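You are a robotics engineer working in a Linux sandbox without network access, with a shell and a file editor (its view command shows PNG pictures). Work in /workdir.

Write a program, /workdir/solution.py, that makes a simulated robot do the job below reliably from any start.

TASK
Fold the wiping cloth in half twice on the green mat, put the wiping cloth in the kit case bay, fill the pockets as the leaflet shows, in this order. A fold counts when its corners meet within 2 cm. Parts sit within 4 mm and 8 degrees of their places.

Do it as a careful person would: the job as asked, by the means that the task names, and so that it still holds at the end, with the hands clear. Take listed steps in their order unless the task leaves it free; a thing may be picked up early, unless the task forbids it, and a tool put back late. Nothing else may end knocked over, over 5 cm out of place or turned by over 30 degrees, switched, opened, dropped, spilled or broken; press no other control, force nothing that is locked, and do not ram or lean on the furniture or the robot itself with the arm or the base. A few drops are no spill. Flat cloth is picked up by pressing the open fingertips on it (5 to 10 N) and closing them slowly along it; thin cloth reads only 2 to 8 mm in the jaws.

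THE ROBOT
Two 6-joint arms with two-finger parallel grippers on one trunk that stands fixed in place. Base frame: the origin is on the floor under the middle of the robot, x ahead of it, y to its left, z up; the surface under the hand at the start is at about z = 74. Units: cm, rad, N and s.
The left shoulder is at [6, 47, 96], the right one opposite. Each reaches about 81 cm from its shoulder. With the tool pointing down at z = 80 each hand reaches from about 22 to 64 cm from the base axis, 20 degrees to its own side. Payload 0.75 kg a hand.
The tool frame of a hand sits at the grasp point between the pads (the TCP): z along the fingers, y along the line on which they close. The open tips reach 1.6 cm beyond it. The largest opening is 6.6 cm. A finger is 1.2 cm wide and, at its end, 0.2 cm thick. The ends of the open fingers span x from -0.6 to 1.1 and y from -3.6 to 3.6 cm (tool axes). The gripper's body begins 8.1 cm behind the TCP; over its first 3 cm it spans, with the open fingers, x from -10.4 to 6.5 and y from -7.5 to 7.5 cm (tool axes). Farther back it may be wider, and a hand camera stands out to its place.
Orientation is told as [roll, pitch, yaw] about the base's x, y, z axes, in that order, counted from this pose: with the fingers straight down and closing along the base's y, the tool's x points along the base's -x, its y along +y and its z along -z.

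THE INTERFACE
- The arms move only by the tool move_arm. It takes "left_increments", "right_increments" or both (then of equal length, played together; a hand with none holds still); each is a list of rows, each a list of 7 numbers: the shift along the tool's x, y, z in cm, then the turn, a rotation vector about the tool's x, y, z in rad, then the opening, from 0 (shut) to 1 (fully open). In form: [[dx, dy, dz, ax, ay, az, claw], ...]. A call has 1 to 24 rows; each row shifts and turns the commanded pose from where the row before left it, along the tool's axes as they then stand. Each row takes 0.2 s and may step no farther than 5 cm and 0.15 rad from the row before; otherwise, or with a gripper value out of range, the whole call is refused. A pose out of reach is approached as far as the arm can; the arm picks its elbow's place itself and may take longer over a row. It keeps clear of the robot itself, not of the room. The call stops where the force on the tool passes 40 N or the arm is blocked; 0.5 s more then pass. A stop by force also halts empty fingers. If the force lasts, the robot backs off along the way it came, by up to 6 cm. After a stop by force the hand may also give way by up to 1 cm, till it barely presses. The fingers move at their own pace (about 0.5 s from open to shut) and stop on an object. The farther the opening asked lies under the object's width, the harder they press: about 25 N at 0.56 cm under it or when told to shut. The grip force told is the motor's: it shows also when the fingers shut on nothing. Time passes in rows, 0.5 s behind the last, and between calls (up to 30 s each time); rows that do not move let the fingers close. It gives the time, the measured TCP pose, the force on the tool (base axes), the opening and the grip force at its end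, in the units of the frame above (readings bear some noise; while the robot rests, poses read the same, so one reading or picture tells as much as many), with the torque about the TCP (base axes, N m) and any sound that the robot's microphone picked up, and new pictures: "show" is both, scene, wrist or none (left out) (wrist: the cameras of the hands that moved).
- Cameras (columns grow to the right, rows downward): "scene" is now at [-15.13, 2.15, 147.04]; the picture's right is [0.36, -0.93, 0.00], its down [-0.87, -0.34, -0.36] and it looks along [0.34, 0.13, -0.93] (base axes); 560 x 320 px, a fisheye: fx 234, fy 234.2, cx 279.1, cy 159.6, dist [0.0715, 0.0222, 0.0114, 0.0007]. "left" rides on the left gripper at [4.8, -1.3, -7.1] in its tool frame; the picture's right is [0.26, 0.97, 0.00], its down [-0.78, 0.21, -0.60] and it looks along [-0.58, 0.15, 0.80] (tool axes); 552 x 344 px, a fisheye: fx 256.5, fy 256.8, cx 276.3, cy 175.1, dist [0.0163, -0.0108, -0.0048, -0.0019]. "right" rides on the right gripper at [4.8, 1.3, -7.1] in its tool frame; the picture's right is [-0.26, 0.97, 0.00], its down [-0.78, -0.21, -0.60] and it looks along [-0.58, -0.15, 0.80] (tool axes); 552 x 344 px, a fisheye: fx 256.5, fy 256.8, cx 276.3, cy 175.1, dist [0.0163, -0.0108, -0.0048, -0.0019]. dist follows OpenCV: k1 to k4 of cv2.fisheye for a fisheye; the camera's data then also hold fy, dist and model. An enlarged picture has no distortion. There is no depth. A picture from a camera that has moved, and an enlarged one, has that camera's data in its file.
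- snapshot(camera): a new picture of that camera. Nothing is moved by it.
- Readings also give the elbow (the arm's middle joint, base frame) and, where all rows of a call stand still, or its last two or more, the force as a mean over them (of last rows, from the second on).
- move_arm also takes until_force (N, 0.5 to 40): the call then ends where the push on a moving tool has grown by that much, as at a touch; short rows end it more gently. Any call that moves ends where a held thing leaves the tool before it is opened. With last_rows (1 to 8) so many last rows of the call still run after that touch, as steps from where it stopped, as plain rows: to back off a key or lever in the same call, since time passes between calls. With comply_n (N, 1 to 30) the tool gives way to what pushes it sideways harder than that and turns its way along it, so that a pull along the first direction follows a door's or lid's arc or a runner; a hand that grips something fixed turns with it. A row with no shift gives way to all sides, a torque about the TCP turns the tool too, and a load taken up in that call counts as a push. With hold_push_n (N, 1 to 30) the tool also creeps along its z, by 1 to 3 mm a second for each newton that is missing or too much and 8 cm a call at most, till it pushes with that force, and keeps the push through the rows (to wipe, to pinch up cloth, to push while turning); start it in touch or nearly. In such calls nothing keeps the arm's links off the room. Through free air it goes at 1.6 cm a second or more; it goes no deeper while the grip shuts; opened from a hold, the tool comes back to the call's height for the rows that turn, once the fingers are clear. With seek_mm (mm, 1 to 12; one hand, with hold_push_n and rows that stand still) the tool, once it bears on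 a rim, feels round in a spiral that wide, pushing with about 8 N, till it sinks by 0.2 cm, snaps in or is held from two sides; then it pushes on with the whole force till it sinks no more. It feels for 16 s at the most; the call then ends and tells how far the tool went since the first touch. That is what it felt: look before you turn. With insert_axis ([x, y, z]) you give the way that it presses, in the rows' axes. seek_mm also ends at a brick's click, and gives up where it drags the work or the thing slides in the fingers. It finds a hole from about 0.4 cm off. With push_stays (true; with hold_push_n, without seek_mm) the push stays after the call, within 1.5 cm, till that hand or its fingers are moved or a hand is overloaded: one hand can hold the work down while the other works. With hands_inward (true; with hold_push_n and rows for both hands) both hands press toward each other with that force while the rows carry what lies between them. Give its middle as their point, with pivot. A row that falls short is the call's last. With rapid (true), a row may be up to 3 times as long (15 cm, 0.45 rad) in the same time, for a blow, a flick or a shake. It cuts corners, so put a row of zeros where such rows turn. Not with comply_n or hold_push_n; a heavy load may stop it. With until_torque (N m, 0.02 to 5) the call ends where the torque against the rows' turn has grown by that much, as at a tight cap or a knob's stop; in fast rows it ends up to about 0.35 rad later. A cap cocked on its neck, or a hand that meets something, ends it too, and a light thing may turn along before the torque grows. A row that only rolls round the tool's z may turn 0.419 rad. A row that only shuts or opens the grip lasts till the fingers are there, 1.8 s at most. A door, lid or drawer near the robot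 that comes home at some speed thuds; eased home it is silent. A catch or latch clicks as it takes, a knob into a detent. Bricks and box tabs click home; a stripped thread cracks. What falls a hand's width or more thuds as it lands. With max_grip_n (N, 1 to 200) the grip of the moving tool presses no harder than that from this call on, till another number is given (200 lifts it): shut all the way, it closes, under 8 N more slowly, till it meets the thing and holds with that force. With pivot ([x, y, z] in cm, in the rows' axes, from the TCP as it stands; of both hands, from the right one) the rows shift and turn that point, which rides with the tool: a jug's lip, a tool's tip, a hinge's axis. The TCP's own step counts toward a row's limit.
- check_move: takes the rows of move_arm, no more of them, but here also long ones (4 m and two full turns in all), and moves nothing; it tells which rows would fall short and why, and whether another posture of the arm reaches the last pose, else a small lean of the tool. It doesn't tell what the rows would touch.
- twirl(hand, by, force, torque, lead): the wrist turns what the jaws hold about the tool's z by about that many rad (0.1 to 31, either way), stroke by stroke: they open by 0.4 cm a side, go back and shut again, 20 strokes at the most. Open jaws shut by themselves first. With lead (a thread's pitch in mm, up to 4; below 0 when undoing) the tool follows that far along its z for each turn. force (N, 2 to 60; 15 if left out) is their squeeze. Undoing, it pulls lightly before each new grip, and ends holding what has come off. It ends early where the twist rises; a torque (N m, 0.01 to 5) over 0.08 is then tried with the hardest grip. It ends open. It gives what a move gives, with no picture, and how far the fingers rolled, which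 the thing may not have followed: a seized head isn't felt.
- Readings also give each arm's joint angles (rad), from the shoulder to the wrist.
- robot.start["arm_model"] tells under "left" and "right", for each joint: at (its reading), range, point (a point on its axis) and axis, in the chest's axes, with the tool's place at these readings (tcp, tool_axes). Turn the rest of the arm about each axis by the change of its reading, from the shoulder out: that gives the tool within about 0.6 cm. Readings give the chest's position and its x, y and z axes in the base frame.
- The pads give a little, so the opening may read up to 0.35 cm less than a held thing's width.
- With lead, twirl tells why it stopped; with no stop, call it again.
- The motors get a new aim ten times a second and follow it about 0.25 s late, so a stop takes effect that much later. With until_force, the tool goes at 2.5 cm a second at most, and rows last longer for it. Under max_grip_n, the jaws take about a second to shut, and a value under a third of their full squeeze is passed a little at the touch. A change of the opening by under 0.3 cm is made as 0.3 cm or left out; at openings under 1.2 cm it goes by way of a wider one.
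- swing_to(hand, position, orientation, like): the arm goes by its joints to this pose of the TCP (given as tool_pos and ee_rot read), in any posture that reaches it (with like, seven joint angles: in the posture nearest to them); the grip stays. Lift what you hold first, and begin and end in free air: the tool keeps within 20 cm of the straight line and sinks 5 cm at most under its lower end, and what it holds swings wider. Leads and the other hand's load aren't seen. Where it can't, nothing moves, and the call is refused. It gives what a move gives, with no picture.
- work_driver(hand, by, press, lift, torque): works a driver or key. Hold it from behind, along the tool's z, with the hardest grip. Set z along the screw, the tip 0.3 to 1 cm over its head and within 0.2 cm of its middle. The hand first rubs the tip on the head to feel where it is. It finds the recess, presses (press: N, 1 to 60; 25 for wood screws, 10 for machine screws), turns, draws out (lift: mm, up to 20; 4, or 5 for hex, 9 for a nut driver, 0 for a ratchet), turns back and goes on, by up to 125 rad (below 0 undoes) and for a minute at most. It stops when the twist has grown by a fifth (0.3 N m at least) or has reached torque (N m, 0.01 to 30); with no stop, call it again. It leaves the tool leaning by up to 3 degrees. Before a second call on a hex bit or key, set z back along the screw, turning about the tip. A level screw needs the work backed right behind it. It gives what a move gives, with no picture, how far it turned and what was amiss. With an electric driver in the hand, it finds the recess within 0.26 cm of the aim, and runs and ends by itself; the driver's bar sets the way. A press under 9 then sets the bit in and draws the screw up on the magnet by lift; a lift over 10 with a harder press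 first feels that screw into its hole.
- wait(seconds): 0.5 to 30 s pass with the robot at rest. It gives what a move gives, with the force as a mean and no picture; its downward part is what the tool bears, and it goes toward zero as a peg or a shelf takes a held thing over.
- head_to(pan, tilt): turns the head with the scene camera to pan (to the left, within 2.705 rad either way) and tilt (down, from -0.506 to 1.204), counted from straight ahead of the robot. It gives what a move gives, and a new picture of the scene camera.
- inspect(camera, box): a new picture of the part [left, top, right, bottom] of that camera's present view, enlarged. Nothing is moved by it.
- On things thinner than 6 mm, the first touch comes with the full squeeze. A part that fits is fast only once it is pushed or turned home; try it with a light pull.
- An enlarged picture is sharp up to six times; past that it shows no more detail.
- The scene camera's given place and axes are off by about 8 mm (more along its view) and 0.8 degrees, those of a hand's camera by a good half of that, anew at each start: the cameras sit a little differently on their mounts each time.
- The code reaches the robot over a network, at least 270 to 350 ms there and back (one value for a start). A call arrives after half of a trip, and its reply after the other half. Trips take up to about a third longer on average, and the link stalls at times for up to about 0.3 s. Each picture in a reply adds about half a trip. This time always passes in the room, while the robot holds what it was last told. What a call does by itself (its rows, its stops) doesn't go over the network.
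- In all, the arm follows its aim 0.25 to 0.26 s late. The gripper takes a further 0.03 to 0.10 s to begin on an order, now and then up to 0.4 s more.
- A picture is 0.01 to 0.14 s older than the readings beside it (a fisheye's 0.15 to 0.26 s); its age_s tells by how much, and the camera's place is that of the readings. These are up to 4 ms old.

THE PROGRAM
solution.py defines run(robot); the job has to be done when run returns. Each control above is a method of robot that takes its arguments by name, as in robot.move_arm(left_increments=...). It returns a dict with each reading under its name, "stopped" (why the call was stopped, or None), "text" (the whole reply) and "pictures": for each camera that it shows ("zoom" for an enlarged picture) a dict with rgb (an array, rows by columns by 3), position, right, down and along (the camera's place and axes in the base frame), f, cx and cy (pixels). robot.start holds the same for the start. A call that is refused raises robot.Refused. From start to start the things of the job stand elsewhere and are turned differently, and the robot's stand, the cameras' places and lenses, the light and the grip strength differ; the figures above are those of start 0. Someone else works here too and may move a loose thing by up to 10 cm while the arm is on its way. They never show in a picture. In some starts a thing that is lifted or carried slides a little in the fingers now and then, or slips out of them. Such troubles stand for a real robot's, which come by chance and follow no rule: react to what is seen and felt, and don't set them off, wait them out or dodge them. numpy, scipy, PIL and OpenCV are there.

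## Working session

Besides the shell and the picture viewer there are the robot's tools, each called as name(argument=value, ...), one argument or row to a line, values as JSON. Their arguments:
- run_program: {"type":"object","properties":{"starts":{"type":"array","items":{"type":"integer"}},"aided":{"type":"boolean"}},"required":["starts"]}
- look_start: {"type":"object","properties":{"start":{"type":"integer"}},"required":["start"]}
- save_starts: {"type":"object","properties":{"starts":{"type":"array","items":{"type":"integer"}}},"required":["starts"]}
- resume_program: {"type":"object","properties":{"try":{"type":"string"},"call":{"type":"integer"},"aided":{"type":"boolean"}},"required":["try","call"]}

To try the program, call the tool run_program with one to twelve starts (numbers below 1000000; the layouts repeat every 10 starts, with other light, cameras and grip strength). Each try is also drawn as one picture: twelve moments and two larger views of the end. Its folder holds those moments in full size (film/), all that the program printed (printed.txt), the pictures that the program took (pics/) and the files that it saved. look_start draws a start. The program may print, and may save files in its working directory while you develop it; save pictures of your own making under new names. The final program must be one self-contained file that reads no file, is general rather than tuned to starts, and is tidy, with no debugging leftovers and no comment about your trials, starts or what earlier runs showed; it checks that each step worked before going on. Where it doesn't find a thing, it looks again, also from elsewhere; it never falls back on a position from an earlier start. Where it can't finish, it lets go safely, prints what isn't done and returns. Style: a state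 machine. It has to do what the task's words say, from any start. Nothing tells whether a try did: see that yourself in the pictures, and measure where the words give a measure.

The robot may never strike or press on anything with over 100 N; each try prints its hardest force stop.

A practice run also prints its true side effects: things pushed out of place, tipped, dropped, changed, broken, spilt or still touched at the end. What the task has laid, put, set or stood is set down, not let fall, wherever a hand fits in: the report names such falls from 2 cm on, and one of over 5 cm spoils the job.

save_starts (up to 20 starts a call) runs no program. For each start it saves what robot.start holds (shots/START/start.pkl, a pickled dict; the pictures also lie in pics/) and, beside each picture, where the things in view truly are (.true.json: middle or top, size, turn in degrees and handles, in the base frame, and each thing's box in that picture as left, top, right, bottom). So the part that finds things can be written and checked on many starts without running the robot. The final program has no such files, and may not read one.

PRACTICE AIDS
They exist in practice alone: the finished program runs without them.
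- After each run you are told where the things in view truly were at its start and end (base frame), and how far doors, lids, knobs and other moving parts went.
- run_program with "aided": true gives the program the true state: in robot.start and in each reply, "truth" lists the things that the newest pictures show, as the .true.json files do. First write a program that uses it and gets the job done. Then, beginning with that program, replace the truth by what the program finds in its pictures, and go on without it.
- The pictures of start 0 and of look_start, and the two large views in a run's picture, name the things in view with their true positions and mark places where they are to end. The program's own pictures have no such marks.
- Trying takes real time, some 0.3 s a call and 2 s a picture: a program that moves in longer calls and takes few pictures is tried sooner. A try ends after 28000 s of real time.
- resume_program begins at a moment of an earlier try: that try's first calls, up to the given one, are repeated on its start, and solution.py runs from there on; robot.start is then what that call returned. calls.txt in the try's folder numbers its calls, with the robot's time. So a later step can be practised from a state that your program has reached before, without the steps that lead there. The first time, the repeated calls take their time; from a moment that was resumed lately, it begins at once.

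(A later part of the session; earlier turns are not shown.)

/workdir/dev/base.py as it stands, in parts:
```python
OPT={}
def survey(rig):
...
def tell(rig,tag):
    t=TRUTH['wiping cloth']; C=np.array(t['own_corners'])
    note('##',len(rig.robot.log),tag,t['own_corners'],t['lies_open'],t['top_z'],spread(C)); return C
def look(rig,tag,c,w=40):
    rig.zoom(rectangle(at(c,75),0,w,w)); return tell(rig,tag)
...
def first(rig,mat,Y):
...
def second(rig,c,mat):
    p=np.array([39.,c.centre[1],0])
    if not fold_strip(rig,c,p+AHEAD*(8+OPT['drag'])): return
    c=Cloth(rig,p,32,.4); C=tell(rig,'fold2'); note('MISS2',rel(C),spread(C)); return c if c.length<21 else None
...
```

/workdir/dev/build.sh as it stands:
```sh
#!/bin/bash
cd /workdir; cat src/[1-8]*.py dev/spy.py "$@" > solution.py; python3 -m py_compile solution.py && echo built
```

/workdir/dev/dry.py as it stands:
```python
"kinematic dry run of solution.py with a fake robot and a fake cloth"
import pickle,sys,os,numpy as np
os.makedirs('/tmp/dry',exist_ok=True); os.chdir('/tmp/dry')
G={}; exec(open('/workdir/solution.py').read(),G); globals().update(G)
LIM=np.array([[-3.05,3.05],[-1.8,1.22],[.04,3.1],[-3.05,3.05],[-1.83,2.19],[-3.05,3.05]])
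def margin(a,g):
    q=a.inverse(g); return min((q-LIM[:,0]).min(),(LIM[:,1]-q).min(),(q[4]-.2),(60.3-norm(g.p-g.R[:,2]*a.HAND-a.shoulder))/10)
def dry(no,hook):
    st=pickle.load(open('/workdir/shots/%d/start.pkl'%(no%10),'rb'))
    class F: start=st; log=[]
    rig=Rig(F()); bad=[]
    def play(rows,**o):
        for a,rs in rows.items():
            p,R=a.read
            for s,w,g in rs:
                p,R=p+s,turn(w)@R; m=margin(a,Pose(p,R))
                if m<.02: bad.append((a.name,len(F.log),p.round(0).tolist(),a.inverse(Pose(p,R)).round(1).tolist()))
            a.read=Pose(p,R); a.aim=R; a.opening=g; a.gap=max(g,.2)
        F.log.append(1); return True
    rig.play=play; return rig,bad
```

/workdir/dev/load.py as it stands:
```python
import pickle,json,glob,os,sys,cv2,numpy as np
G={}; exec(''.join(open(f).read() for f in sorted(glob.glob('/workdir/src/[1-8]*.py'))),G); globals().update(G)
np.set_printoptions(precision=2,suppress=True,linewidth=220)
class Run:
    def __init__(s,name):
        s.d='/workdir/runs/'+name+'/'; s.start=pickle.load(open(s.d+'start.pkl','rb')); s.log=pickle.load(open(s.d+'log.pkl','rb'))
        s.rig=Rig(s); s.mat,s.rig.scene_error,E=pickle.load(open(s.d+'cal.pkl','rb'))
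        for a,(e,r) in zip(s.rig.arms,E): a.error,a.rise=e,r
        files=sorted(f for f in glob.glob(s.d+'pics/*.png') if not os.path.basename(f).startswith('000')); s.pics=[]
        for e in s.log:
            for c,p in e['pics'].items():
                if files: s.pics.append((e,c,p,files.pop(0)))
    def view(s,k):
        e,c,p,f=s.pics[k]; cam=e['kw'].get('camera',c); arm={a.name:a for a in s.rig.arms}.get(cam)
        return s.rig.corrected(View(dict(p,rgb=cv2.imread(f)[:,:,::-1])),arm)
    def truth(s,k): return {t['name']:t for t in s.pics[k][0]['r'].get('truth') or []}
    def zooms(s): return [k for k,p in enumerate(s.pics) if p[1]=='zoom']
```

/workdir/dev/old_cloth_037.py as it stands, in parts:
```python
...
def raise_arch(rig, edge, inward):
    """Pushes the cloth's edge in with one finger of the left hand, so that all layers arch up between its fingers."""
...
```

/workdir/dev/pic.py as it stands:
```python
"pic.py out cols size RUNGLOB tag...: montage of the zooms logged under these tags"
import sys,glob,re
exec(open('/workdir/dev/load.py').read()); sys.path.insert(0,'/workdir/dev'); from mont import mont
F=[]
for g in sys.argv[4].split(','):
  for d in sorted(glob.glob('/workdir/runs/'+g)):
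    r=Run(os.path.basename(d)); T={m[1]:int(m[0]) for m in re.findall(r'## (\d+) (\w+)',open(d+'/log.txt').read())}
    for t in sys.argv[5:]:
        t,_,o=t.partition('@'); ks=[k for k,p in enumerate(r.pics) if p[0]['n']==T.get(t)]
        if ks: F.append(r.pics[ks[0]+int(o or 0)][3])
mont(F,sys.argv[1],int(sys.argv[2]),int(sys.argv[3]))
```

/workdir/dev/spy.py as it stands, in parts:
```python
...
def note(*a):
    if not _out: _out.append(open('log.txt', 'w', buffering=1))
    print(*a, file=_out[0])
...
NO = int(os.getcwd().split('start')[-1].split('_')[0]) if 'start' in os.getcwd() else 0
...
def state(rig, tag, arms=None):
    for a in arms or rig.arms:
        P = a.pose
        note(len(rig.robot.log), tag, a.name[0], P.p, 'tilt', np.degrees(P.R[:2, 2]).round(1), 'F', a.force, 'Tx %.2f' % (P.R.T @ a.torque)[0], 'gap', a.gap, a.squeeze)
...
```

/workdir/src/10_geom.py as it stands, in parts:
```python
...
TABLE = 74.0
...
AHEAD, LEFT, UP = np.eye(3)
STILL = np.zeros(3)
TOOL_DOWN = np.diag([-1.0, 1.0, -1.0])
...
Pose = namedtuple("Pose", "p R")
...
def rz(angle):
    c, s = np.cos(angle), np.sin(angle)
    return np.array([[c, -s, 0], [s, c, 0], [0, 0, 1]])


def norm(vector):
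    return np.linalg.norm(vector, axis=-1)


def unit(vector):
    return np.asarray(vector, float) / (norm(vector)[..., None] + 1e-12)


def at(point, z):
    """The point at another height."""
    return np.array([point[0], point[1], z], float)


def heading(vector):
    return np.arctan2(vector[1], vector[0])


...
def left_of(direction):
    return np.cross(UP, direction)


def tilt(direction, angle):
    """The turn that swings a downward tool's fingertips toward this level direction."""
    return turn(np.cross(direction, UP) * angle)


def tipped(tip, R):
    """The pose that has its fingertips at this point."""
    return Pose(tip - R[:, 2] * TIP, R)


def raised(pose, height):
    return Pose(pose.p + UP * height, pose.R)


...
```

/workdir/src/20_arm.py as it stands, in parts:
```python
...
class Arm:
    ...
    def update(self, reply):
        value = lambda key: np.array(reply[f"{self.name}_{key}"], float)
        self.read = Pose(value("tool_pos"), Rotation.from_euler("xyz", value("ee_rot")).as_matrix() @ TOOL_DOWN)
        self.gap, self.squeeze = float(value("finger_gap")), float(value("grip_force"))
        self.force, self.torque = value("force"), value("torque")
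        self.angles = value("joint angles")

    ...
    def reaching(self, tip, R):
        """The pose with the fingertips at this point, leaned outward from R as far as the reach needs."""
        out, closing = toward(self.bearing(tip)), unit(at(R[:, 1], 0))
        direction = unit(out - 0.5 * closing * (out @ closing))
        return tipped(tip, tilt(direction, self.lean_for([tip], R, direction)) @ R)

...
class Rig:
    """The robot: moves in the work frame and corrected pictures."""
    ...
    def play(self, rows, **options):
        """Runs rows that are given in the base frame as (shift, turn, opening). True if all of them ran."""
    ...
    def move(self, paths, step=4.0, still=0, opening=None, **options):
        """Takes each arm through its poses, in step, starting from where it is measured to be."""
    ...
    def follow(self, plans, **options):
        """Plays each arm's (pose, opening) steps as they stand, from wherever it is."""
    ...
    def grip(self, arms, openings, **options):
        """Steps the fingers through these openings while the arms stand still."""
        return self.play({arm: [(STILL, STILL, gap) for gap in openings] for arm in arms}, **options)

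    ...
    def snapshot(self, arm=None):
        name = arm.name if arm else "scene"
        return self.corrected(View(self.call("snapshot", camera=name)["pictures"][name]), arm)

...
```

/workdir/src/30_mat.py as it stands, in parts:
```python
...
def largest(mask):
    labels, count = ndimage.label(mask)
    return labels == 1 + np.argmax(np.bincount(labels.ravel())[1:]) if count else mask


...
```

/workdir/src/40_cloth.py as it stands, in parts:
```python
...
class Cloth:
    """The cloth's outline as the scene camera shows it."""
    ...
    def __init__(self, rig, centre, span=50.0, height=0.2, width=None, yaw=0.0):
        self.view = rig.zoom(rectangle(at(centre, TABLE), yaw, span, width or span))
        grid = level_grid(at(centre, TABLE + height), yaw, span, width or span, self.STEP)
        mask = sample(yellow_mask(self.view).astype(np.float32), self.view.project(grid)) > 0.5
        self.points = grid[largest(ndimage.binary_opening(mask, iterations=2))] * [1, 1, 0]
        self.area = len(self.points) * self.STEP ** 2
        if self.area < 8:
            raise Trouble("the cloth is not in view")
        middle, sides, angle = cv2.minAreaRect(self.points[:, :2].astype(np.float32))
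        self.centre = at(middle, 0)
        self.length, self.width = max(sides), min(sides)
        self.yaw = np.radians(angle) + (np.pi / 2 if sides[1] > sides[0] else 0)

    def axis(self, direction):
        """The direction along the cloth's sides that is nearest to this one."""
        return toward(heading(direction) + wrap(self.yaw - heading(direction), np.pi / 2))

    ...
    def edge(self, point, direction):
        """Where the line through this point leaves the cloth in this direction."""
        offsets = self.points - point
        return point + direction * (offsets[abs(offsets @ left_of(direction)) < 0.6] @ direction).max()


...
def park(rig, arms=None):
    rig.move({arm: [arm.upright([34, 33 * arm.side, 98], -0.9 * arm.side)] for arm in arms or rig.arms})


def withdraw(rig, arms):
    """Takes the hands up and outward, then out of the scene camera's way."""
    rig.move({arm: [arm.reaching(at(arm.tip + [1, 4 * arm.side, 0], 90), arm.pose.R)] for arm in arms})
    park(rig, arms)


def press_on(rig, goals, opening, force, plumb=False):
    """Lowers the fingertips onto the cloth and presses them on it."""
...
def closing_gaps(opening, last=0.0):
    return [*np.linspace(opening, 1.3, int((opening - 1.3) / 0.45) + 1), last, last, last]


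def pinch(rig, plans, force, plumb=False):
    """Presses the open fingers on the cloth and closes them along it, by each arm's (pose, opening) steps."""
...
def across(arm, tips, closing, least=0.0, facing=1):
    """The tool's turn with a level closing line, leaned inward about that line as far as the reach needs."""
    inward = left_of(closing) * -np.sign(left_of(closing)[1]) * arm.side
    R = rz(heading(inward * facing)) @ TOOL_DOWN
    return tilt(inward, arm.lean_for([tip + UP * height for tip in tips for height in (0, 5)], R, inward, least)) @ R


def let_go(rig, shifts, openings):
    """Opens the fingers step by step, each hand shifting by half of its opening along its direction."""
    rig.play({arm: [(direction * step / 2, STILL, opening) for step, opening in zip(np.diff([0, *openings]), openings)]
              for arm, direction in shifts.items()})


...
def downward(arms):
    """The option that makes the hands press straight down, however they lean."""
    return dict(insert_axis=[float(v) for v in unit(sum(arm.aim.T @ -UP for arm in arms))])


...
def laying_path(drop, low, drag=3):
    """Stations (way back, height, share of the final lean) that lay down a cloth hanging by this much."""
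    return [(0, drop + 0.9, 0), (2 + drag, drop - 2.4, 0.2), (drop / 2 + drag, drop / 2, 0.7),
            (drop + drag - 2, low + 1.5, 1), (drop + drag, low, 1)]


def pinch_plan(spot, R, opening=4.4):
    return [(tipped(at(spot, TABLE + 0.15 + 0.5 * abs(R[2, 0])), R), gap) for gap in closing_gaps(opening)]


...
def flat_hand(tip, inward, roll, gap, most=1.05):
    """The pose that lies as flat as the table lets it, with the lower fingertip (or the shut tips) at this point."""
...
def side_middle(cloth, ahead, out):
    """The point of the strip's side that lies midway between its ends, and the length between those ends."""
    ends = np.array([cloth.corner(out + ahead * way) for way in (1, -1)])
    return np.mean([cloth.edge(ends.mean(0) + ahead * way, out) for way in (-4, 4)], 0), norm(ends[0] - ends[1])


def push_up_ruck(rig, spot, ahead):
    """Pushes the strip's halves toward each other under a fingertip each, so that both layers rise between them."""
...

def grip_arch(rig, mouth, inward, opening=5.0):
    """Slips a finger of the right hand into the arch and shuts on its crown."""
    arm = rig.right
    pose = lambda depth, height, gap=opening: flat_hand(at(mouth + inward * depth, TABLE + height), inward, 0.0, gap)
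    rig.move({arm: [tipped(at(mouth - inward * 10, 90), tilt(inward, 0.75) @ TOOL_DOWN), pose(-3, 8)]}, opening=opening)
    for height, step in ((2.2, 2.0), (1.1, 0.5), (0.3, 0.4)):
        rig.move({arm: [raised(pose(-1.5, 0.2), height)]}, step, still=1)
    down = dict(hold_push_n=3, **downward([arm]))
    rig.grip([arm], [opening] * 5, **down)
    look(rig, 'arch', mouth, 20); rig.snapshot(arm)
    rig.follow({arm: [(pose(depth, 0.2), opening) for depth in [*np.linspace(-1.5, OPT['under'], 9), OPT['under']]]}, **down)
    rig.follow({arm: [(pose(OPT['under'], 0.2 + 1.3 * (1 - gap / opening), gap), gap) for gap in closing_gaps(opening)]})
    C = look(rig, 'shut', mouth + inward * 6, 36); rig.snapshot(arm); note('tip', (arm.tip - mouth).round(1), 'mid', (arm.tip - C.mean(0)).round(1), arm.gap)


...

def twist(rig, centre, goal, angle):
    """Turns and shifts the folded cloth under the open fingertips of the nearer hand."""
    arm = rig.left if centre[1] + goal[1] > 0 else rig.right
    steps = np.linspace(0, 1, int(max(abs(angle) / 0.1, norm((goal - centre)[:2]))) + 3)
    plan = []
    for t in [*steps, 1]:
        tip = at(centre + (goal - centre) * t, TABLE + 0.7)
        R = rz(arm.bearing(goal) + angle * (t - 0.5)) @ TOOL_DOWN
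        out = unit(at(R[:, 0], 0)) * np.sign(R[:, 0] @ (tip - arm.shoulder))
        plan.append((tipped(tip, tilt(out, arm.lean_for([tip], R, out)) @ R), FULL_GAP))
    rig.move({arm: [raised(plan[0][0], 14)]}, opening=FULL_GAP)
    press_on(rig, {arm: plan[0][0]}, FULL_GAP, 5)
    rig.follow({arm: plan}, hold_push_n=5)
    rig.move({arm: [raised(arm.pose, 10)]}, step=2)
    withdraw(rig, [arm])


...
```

View /workdir/view/a.png

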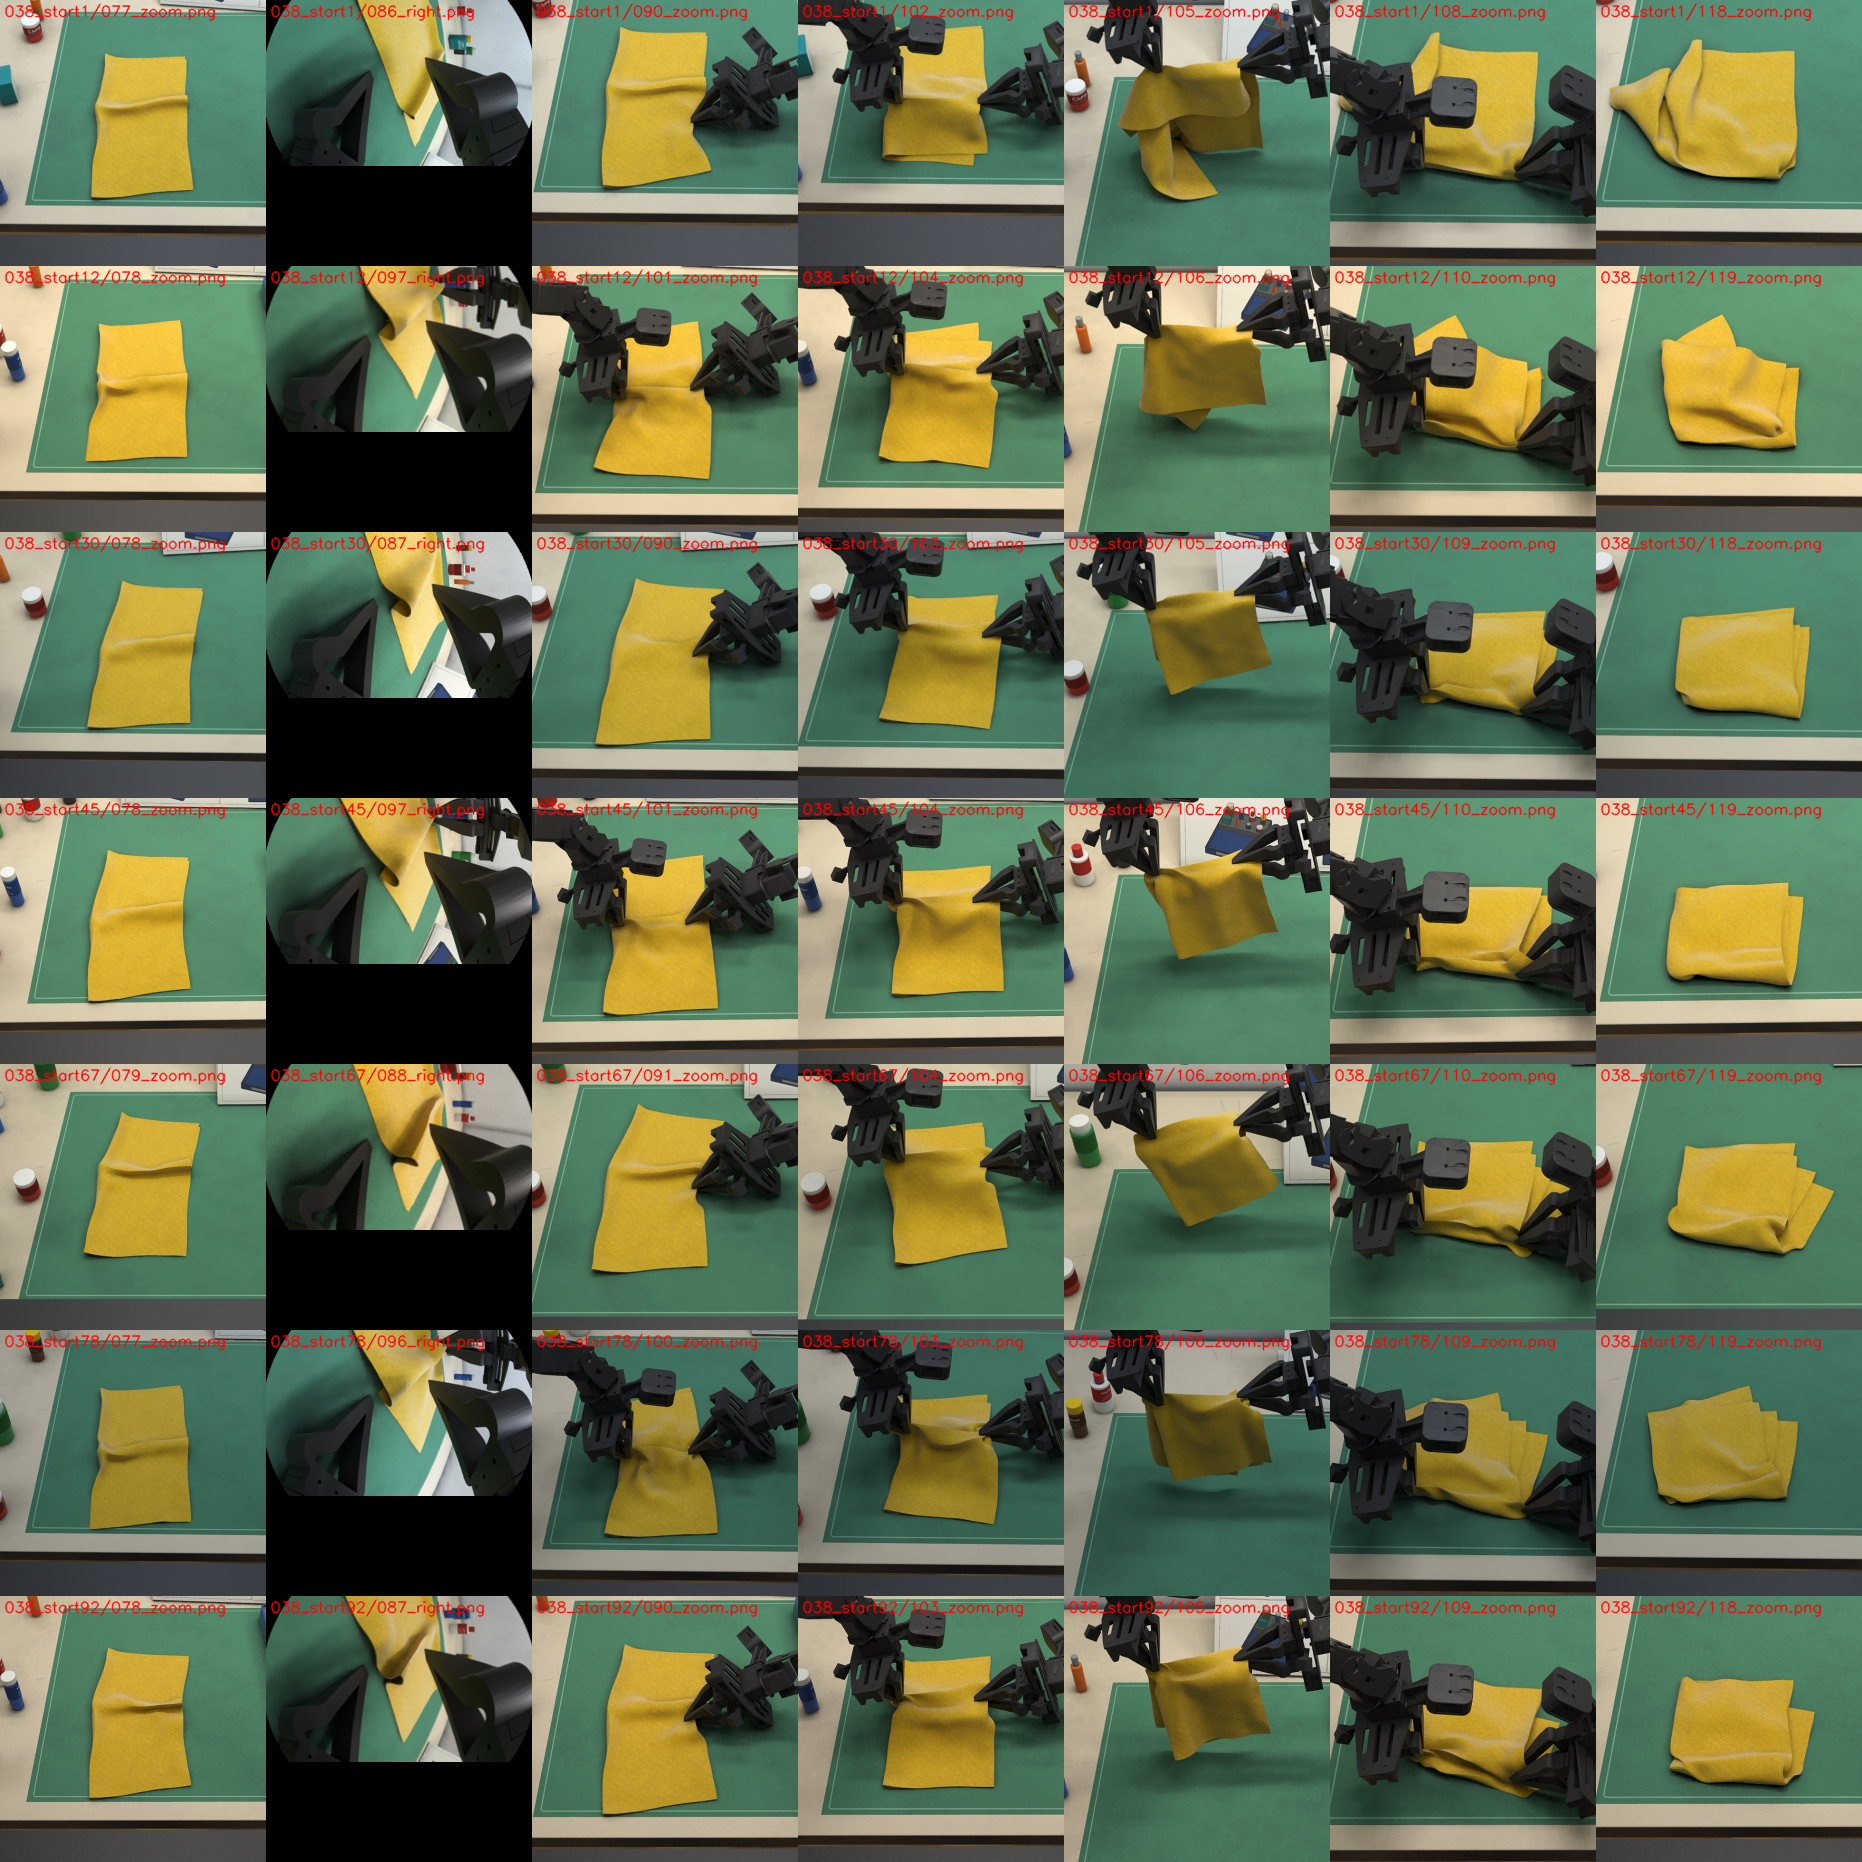

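```bash
cd /workdir; for s in 30 45 92 67 78; do echo "== $s"; grep -E "^hang|^laid|LIFT|## .*(hang|laid2|out2|fold2)" runs/038_start$s/log.txt | tail -n +3| sed -E 's/ [01]\.[0-9]+ [0-9.]+ pairs.*//' | cut -c1-150; done; python3 dev/pic.py view/a.png 4 465 '038_start30,038_start45,038_start92' shut@1 hang laid2 out2
```

```text
== 30
80 LIFT l [42.66 18.69 81.66] tilt [ -0.5 -16.7] F [ 3.8 -4.5 -2.5] Tx -0.15 gap 0.23 33.1
80 LIFT r [42.04  5.15 80.62] tilt [-0.5 54.7] F [ 4.2  5.1 -3.4] Tx 0.09 gap 0.31 5.0
## 83 hang [[51.3, 3.9, 79.8], [48.2, 2.1, 83.7], [47.9, 1.4, 83.7], [51.3, 4.5, 80.5]]
hang [49.62 17.9  93.49] [50.09  6.42 96.14]
## 86 laid2 [[47.3, 4.2, 74.1], [44.0, 3.6, 74.3], [43.6, 2.3, 74.1], [45.9, 4.4, 74.3]]
laid [33.92 17.84 75.08] [31.85  6.82 75.37]
## 89 out2 [[46.5, 3.8, 74.1], [43.3, 3.3, 74.3], [42.8, 2.0, 74.2], [45.3, 4.2, 74.3]]
## 94 fold2 [[46.7, 5.5, 74.1], [43.4, 4.5, 74.3], [43.1, 3.2, 74.2], [45.4, 5.7, 74.3]]
== 45
81 LIFT l [42.8  12.62 81.71] tilt [ -0.9 -17.1] F [ 5.5 -7.8 -1. ] Tx 0.11 gap 0.22 23.0
81 LIFT r [42.64 -0.21 81.16] tilt [-0.2 54.8] F [ 4.1  7.3 -4.2] Tx 0.08 gap 0.35 5.5
## 84 hang [[50.5, -5.5, 83.0], [46.9, -5.5, 83.7], [46.5, -6.7, 84.0], [51.9, -4.9, 84.7]]
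hang [49.8  10.75 93.68] [49.99  0.04 95.71]
## 87 laid2 [[44.9, -3.9, 74.1], [43.9, -3.3, 74.2], [43.6, -5.1, 74.1], [43.4, -2.8, 74.8]]
laid [33.67 11.43 75.81] [31.94 -0.2  75.65]
## 90 out2 [[44.5, -4.1, 74.1], [43.0, -3.6, 74.2], [41.9, -5.7, 74.1], [42.9, -2.9, 74.6]]
## 95 fold2 [[44.6, -2.0, 74.1], [43.0, -2.0, 74.2], [42.1, -4.1, 74.1], [42.9, -1.1, 74.6]]
== 92
80 LIFT l [42.24 12.2  80.9 ] tilt [ -1.1 -16.3] F [ 4.5 -4.9 -2. ] Tx -0.09 gap 0.43 21.4
80 LIFT r [42.   -0.95 80.87] tilt [-0.3 54.8] F [ 3.6  4.3 -4.6] Tx 0.13 gap 0.36 4.0
## 83 hang [[54.1, -4.1, 80.7], [49.0, -5.5, 84.4], [48.6, -5.9, 83.9], [54.3, -3.2, 81.3]]
hang [51.84 10.6  93.6 ] [52.27 -0.37 95.51]
## 86 laid2 [[45.7, -4.6, 74.1], [42.3, -3.4, 74.1], [40.4, -6.4, 74.1], [45.4, -3.9, 74.3]]
laid [34.65 10.58 75.66] [31.79 -0.12 75.8 ]
## 89 out2 [[45.3, -4.7, 74.1], [41.6, -3.7, 74.1], [39.4, -6.6, 74.1], [45.1, -4.0, 74.3]]
## 94 fold2 [[45.3, -3.1, 74.1], [41.8, -2.6, 74.1], [39.9, -5.9, 74.1], [45.3, -1.7, 74.3]]
== 67
80 LIFT l [43.   16.76 81.95] tilt [ -0.2 -16.7] F [ 5.3 -2.8 -3.3] Tx -0.08 gap 0.2 32.9
80 LIFT r [42.66  3.12 80.85] tilt [-0.3 54.8] F [ 4.3  4.4 -4.3] Tx 0.18 gap 0.23 32.7
## 83 hang [[55.0, 4.1, 78.1], [49.0, -0.8, 85.9], [50.0, -2.1, 86.3], [54.7, 3.0, 80.9]]
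hang [51.75 15.51 93.71] [52.31  4.27 96.02]
## 86 laid2 [[47.1, 2.2, 74.1], [42.2, -0.4, 74.1], [39.3, -3.0, 74.2], [44.7, 1.8, 74.1]]
laid [33.01 15.42 75.31] [31.3   4.06 75.33]
## 89 out2 [[46.0, 1.6, 74.1], [40.9, -0.8, 74.1], [37.8, -3.2, 74.2], [43.7, 1.4, 74.1]]
## 94 fold2 [[46.1, 2.5, 74.1], [41.0, -0.5, 74.2], [37.9, -2.9, 74.2], [43.7, 2.2, 74.2]]
== 78
81 LIFT l [41.78 11.74 81.23] tilt [ -0.8 -17.3] F [  3.9 -10.2  -2.7] Tx -0.16 gap 0.31 32.9
81 LIFT r [41.57 -0.69 80.93] tilt [-0.4 54.6] F [ 5.3  9.3 -3.7] Tx 0.09 gap 0.34 10.0
## 84 hang [[52.6, -1.1, 77.0], [49.8, -5.1, 82.7], [48.7, -6.4, 84.3], [53.2, -3.3, 82.2]]
hang [51.86 10.15 93.39] [51.84 -0.33 95.28]
## 87 laid2 [[50.4, 2.2, 74.1], [45.6, -1.7, 74.1], [43.3, -4.6, 74.1], [47.0, 0.7, 74.1]]
laid [34.3  12.14 74.72] [32.3  -0.91 75.3 ]
## 90 out2 [[50.4, 2.3, 74.1], [45.6, -1.6, 74.1], [43.3, -4.5, 74.2], [47.0, 0.9, 74.1]]
## 95 fold2 [[50.0, 3.7, 74.1], [45.4, -0.5, 74.1], [43.5, -3.5, 74.2], [46.8, 2.2, 74.1]]
```

View /workdir/view/a.png

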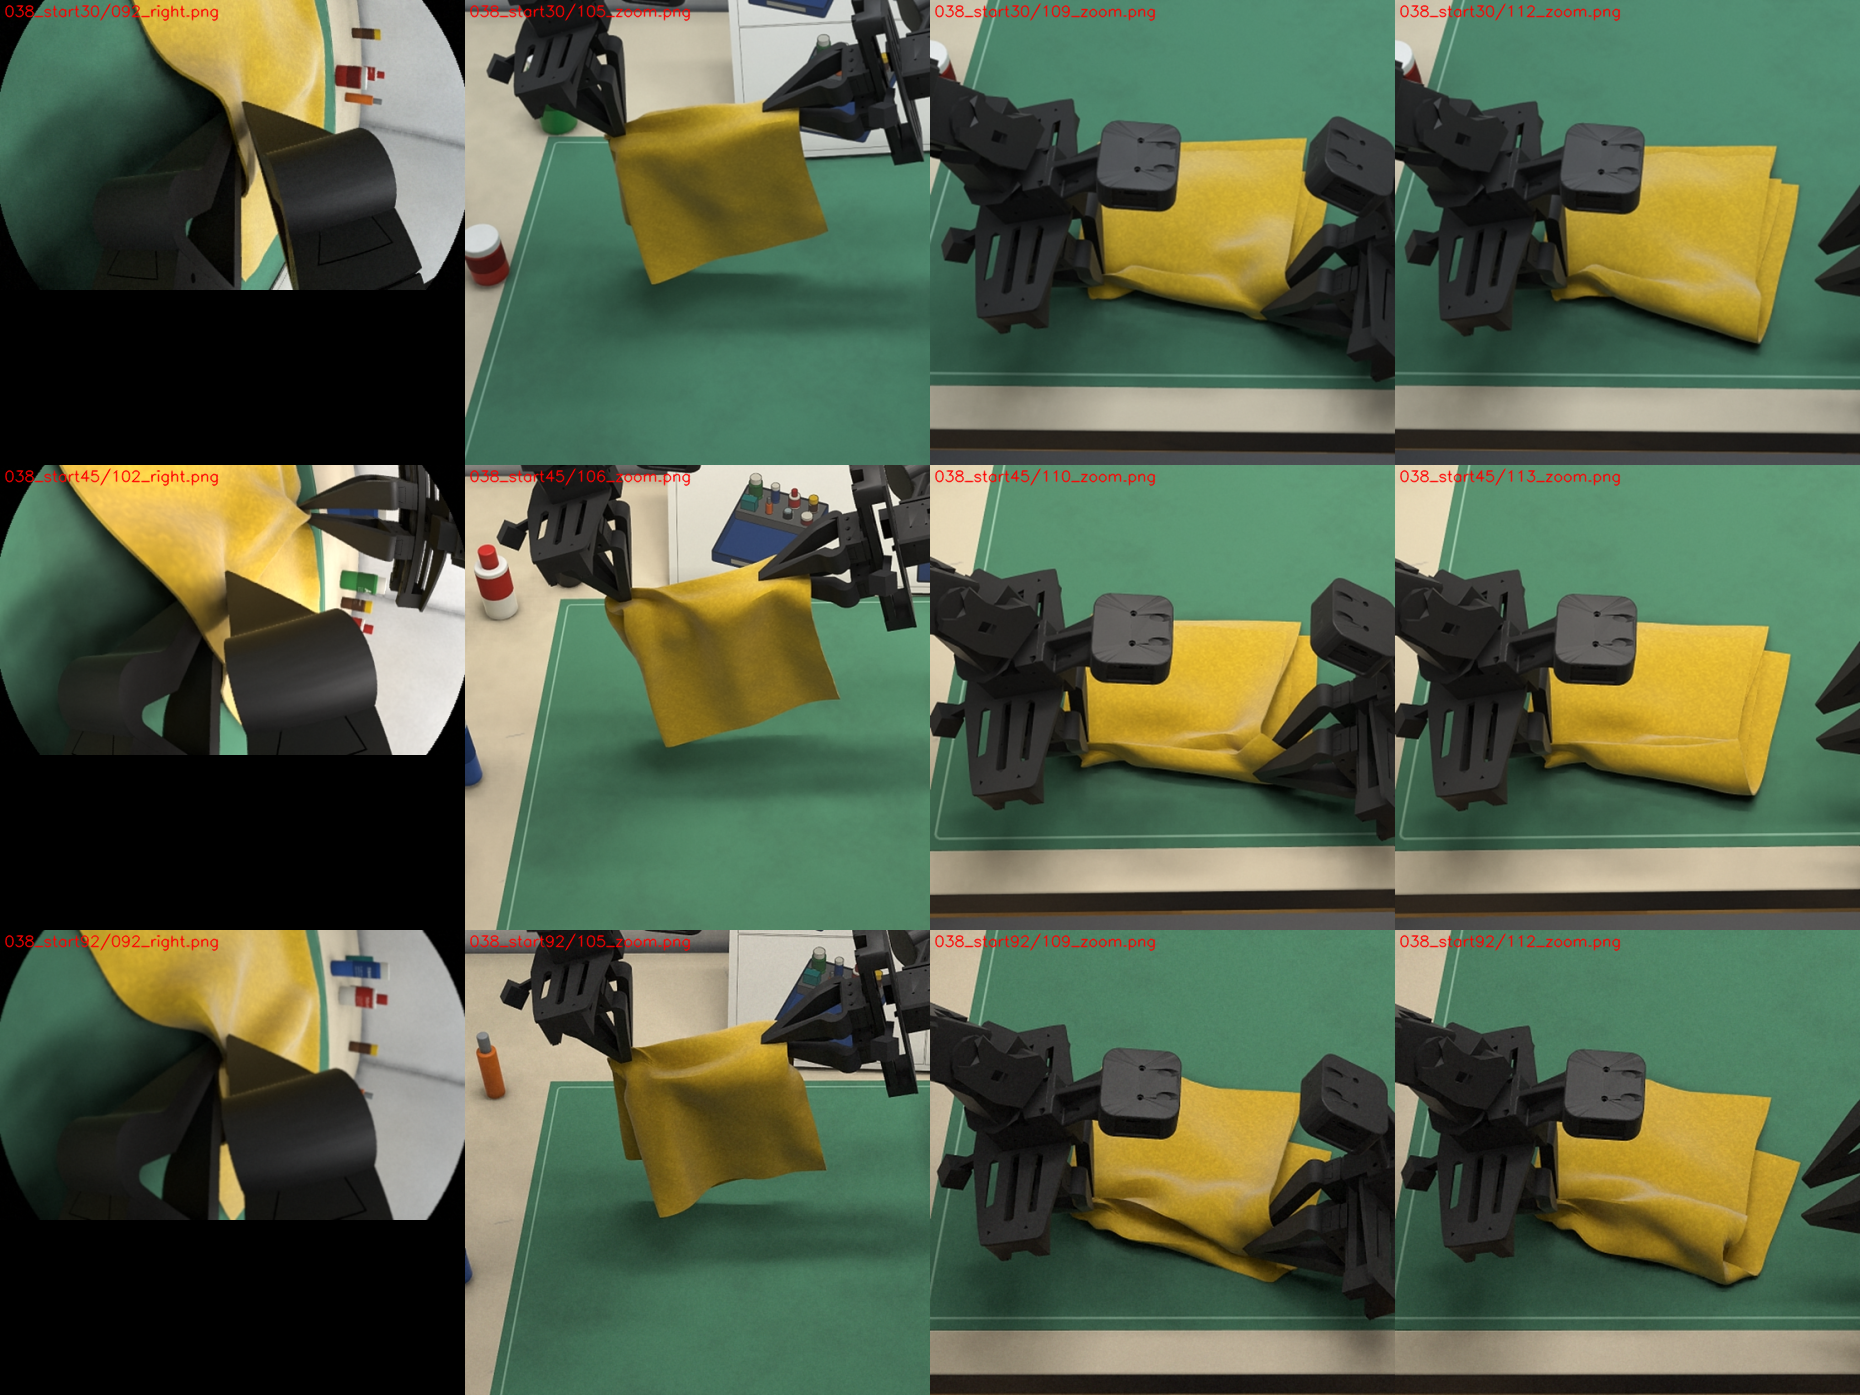

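```bash
cd /workdir; python3 - <<'E'
s=open('src/40_cloth.py').read()
s=s.replace('''        self.points = grid[largest(ndimage.binary_opening(mask, iterations=2))] * [1, 1, 0]
''','''        labels, _ = ndimage.label(ndimage.binary_opening(mask, iterations=2))
        areas = np.bincount(labels.ravel()) * self.STEP ** 2
        self.points = grid[(labels > 0) & (areas[labels] >= min(25, areas[1:].max(initial=0)))] * [1, 1, 0]
''')
a=s.index('def grip_arch'); b=s.index('def twist')
new='''def raise_arch(rig, spot, ahead):
    """Pushes the strip's end in under a fingertip of the left hand, so that both layers arch up, and holds it there."""
    tips = [at(spot + ahead * way, TABLE + 0.5) for way in [*np.linspace(0, OPT['push'], 9), OPT['push']]]
    R = across(rig.left, tips, ahead, 0.7)
    plan = [(tipped(tip, R), 0.0) for tip in tips]
    rig.move({rig.left: [raised(plan[0][0], 12)]}, opening=0)
    push = press_on(rig, {rig.left: plan[0][0]}, 0.0, 4, True)
    rig.follow({rig.left: plan}, **push, push_stays=True)


def grip_arch(rig, mouth, goal, inward, opening=5.0):
    """Slips a finger of the right hand into the arch, runs it along under the edge to the goal, and shuts."""
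    arm = rig.right
    pose = lambda point, height=0.2, gap=opening: flat_hand(at(point, TABLE + height), inward, 0.0, gap)
    rig.move({arm: [tipped(at(mouth - inward * 10, 90), tilt(inward, 0.75) @ TOOL_DOWN), pose(mouth - inward * 3, 8)]}, opening=opening)
    for height, step in ((2.2, 2.0), (1.1, 0.5), (0.3, 0.4)):
        rig.move({arm: [raised(pose(mouth - inward * 1.5), height)]}, step, still=1)
    down = dict(hold_push_n=3, **downward([arm]))
    rig.grip([arm], [opening] * 5, **down)
    look(rig, 'arch', mouth, 20); rig.snapshot(arm)
    inside, goal = mouth + inward * OPT['under'], goal + inward * OPT['under']
    rig.follow({arm: [(pose(point), opening) for point in [*np.linspace(mouth - inward * 1.5, inside, 9), inside]]}, **down)
    if norm(goal - inside) > 0.1:
        look(rig, 'under', mouth, 20); rig.snapshot(arm)
        way = unit(goal - inside)
        rig.move({arm: [pose(goal - way * 1.5, OPT['run'])]}, step=0.7, still=1)
        rig.move({arm: [pose(goal, OPT['run'])]}, step=0.4, still=1)
        look(rig, 'run', goal, 36); rig.snapshot(arm)
    rig.follow({arm: [(pose(goal, 0.2 + OPT['rise'] * (1 - gap / opening), gap), gap) for gap in closing_gaps(opening)]})
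    C = look(rig, 'shut', goal + inward * 3, 36); note('tip', (arm.tip - goal).round(1), 'mid', (arm.tip - C.mean(0)).round(1), arm.gap)


def fold_strip(rig, cloth, begin):
    """Lifts the strip by the middle of its sides and lays it down doubled. Its open side is on the right."""
    left, right = rig.arms
    ahead = cloth.axis(AHEAD)
    aside = left_of(ahead)
    mouth, length = side_middle(cloth, ahead, -aside)
    width = (side_middle(cloth, ahead, aside)[0] - mouth) @ aside
    if OPT['order'] == 'R':
        push_up_ruck(rig, mouth + aside * 4.5 - ahead * 0.8, ahead)
        cloth = Cloth(rig, cloth.centre, 40); tell(rig, 'ruck')
        mouth, now = side_middle(cloth, ahead, -aside)
        grip_arch(rig, mouth, mouth, aside)
    else:
        raise_arch(rig, cloth.corner(-ahead - aside) + ahead * 2 + aside * OPT['inset'], ahead)
        cloth = Cloth(rig, cloth.centre, 40); C = tell(rig, 'ruck')
        corner, now = cloth.corner(-ahead - aside), side_middle(cloth, ahead, -aside)[1]
        note('corner', corner, 'pin', left.tip - corner)
        mouth = cloth.edge(at(left.tip, 0) + ahead * 3.1, -aside)
        grip_arch(rig, mouth, cloth.edge(corner + aside * 3 + ahead * (length / 2 - 0.4), -aside), aside)
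        rig.play({arm: [(-ahead * (length - now - 0.6) / 5, STILL, 0.0)] * 5 for arm in rig.arms})
        rig.move({left: [Pose(left.pose.p + UP * 4 + aside, left.pose.R), Pose(left.pose.p + UP * 10 + aside * 12, left.pose.R)]}, step=2)
        park(rig, [left])
    cloth = Cloth(rig, cloth.centre, 40); C = tell(rig, 'spine')
    middle, back = side_middle(cloth, ahead, aside)
    spot = middle - aside * OPT['spine']
    note('length', round(length, 1), round(now, 1), round(back, 1), 'width', round(width, 1), 'spot', spot, 'tip', right.tip, 'to', norm(C - right.tip).round(1))
    R = tilt(-ahead, OPT['bias']) @ across(left, [at(spot, TABLE)], ahead, 0.3)
    pinch(rig, {left: pinch_plan(spot, R, OPT['op2'])}, 7, True)
    span = (width - OPT['spine'] - OPT['under']) * OPT['taut']
    drop = length / 2 - 2.2
    centre = (left.tip + right.tip) / 2

    def go(*stations, **options):
        paths = {arm: [] for arm in rig.arms}
        for point, height, share in stations:
            tip = at(point, TABLE + height)
            paths[left].append(left.reaching(tip + LEFT * span / 2, tilt(AHEAD, share * 0.1) @ rz(-heading(ahead)) @ R))
            paths[right].append(flat_hand(tip - LEFT * span / 2 + UP * OPT['low'] * share, LEFT, share * OPT['roll'], 0.0, 1.3))
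        rig.move(paths, **options)

    go((centre, 7, 0), step=1.5, still=1)
    state(rig, 'LIFT'); look(rig, 'lift2', centre, 36)
    if min(arm.gap for arm in rig.arms) < 0.1:
        return False
    go((centre, drop + 4, 0), (begin, drop + 4, 0), step=2, still=3)
    C = look(rig, 'hang', begin + AHEAD * 8, 40); note('hang', *[arm.tip for arm in rig.arms])
    path = [(begin - AHEAD * back, height, share) for back, height, share in laying_path(drop, 1.2, OPT['drag'])]
    go(*path[:3], step=1.2, still=1); look(rig, 'half2', begin - AHEAD * 6, 30)
    go(*path[3:], step=1.2, still=1)
    end = at((left.tip + right.tip) / 2, 0) + AHEAD * 7
    look(rig, 'laid2', end, 30); note('laid', *[arm.tip for arm in rig.arms])
    let_go(rig, {right: -AHEAD * OPT['give']}, (1.5, 2.6, 2.6))
    held = right.pose
    rig.move({right: [Pose(held.p - held.R[:, 2] * 5, held.R), Pose(held.p - held.R[:, 2] * 7 + UP * 6, held.R)]}, step=1.0)
    look(rig, 'out2', end, 30)
    let_go(rig, {left: -AHEAD}, (1.5, 2.6, 2.6))
    held = left.pose
    rig.move({left: [Pose(held.p - AHEAD * 2 + UP * 1.5, held.R), Pose(held.p - AHEAD * 3 + UP * 9, held.R)]}, step=1.2)
    withdraw(rig, rig.arms)
    return True


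'''
s=s[:a]+new+s[b:]
open('src/40_cloth.py','w').write(s)
s=open('dev/base.py').read()
s=s.replace("p=np.array([39.,c.centre[1],0])","p=np.array([38.,c.centre[1],0])").replace("p+AHEAD*(8+OPT['drag'])","p+AHEAD*(6.5+OPT['drag'])")
open('dev/base.py','w').write(s)
E
cat > dev/f1.py <<'E'
def main(robot):
    rig=Rig(robot); mat=survey(rig); v=NO//10%100%12; Y=[12,5,5,6,6,5,6,10,5,5][NO%10]
    F=dict(order='SSR'[v%3],inset=[2.8,3.8][v%3%2],push=[3,4][v//3%2],run=[.3,1.2][v//6],drag=[5.5,8][v%2],low=[.4,1.2][v//2%2],give=[1,0][v//4%2])
    T=dict(pin=5,under=2.8,saw=0,ramp=1.05,down=3)
    OPT.update(F,**T,spin=1,arm=12,leadin=2,spine=1.5,f1=7,op1=4.4,op2=4.4,X=42.8,over=.1,bias=.01,base=2.8,taut=1.0,roll=1.45,rise=1.3); note('VAR',F)
    c=first(rig,mat,Y); c=c and second(rig,c,mat)
E
dev/build.sh dev/base.py dev/f1.py; python3 dev/k.py 0 7 11 | grep -v ", 21," | head
```

```text
built
```

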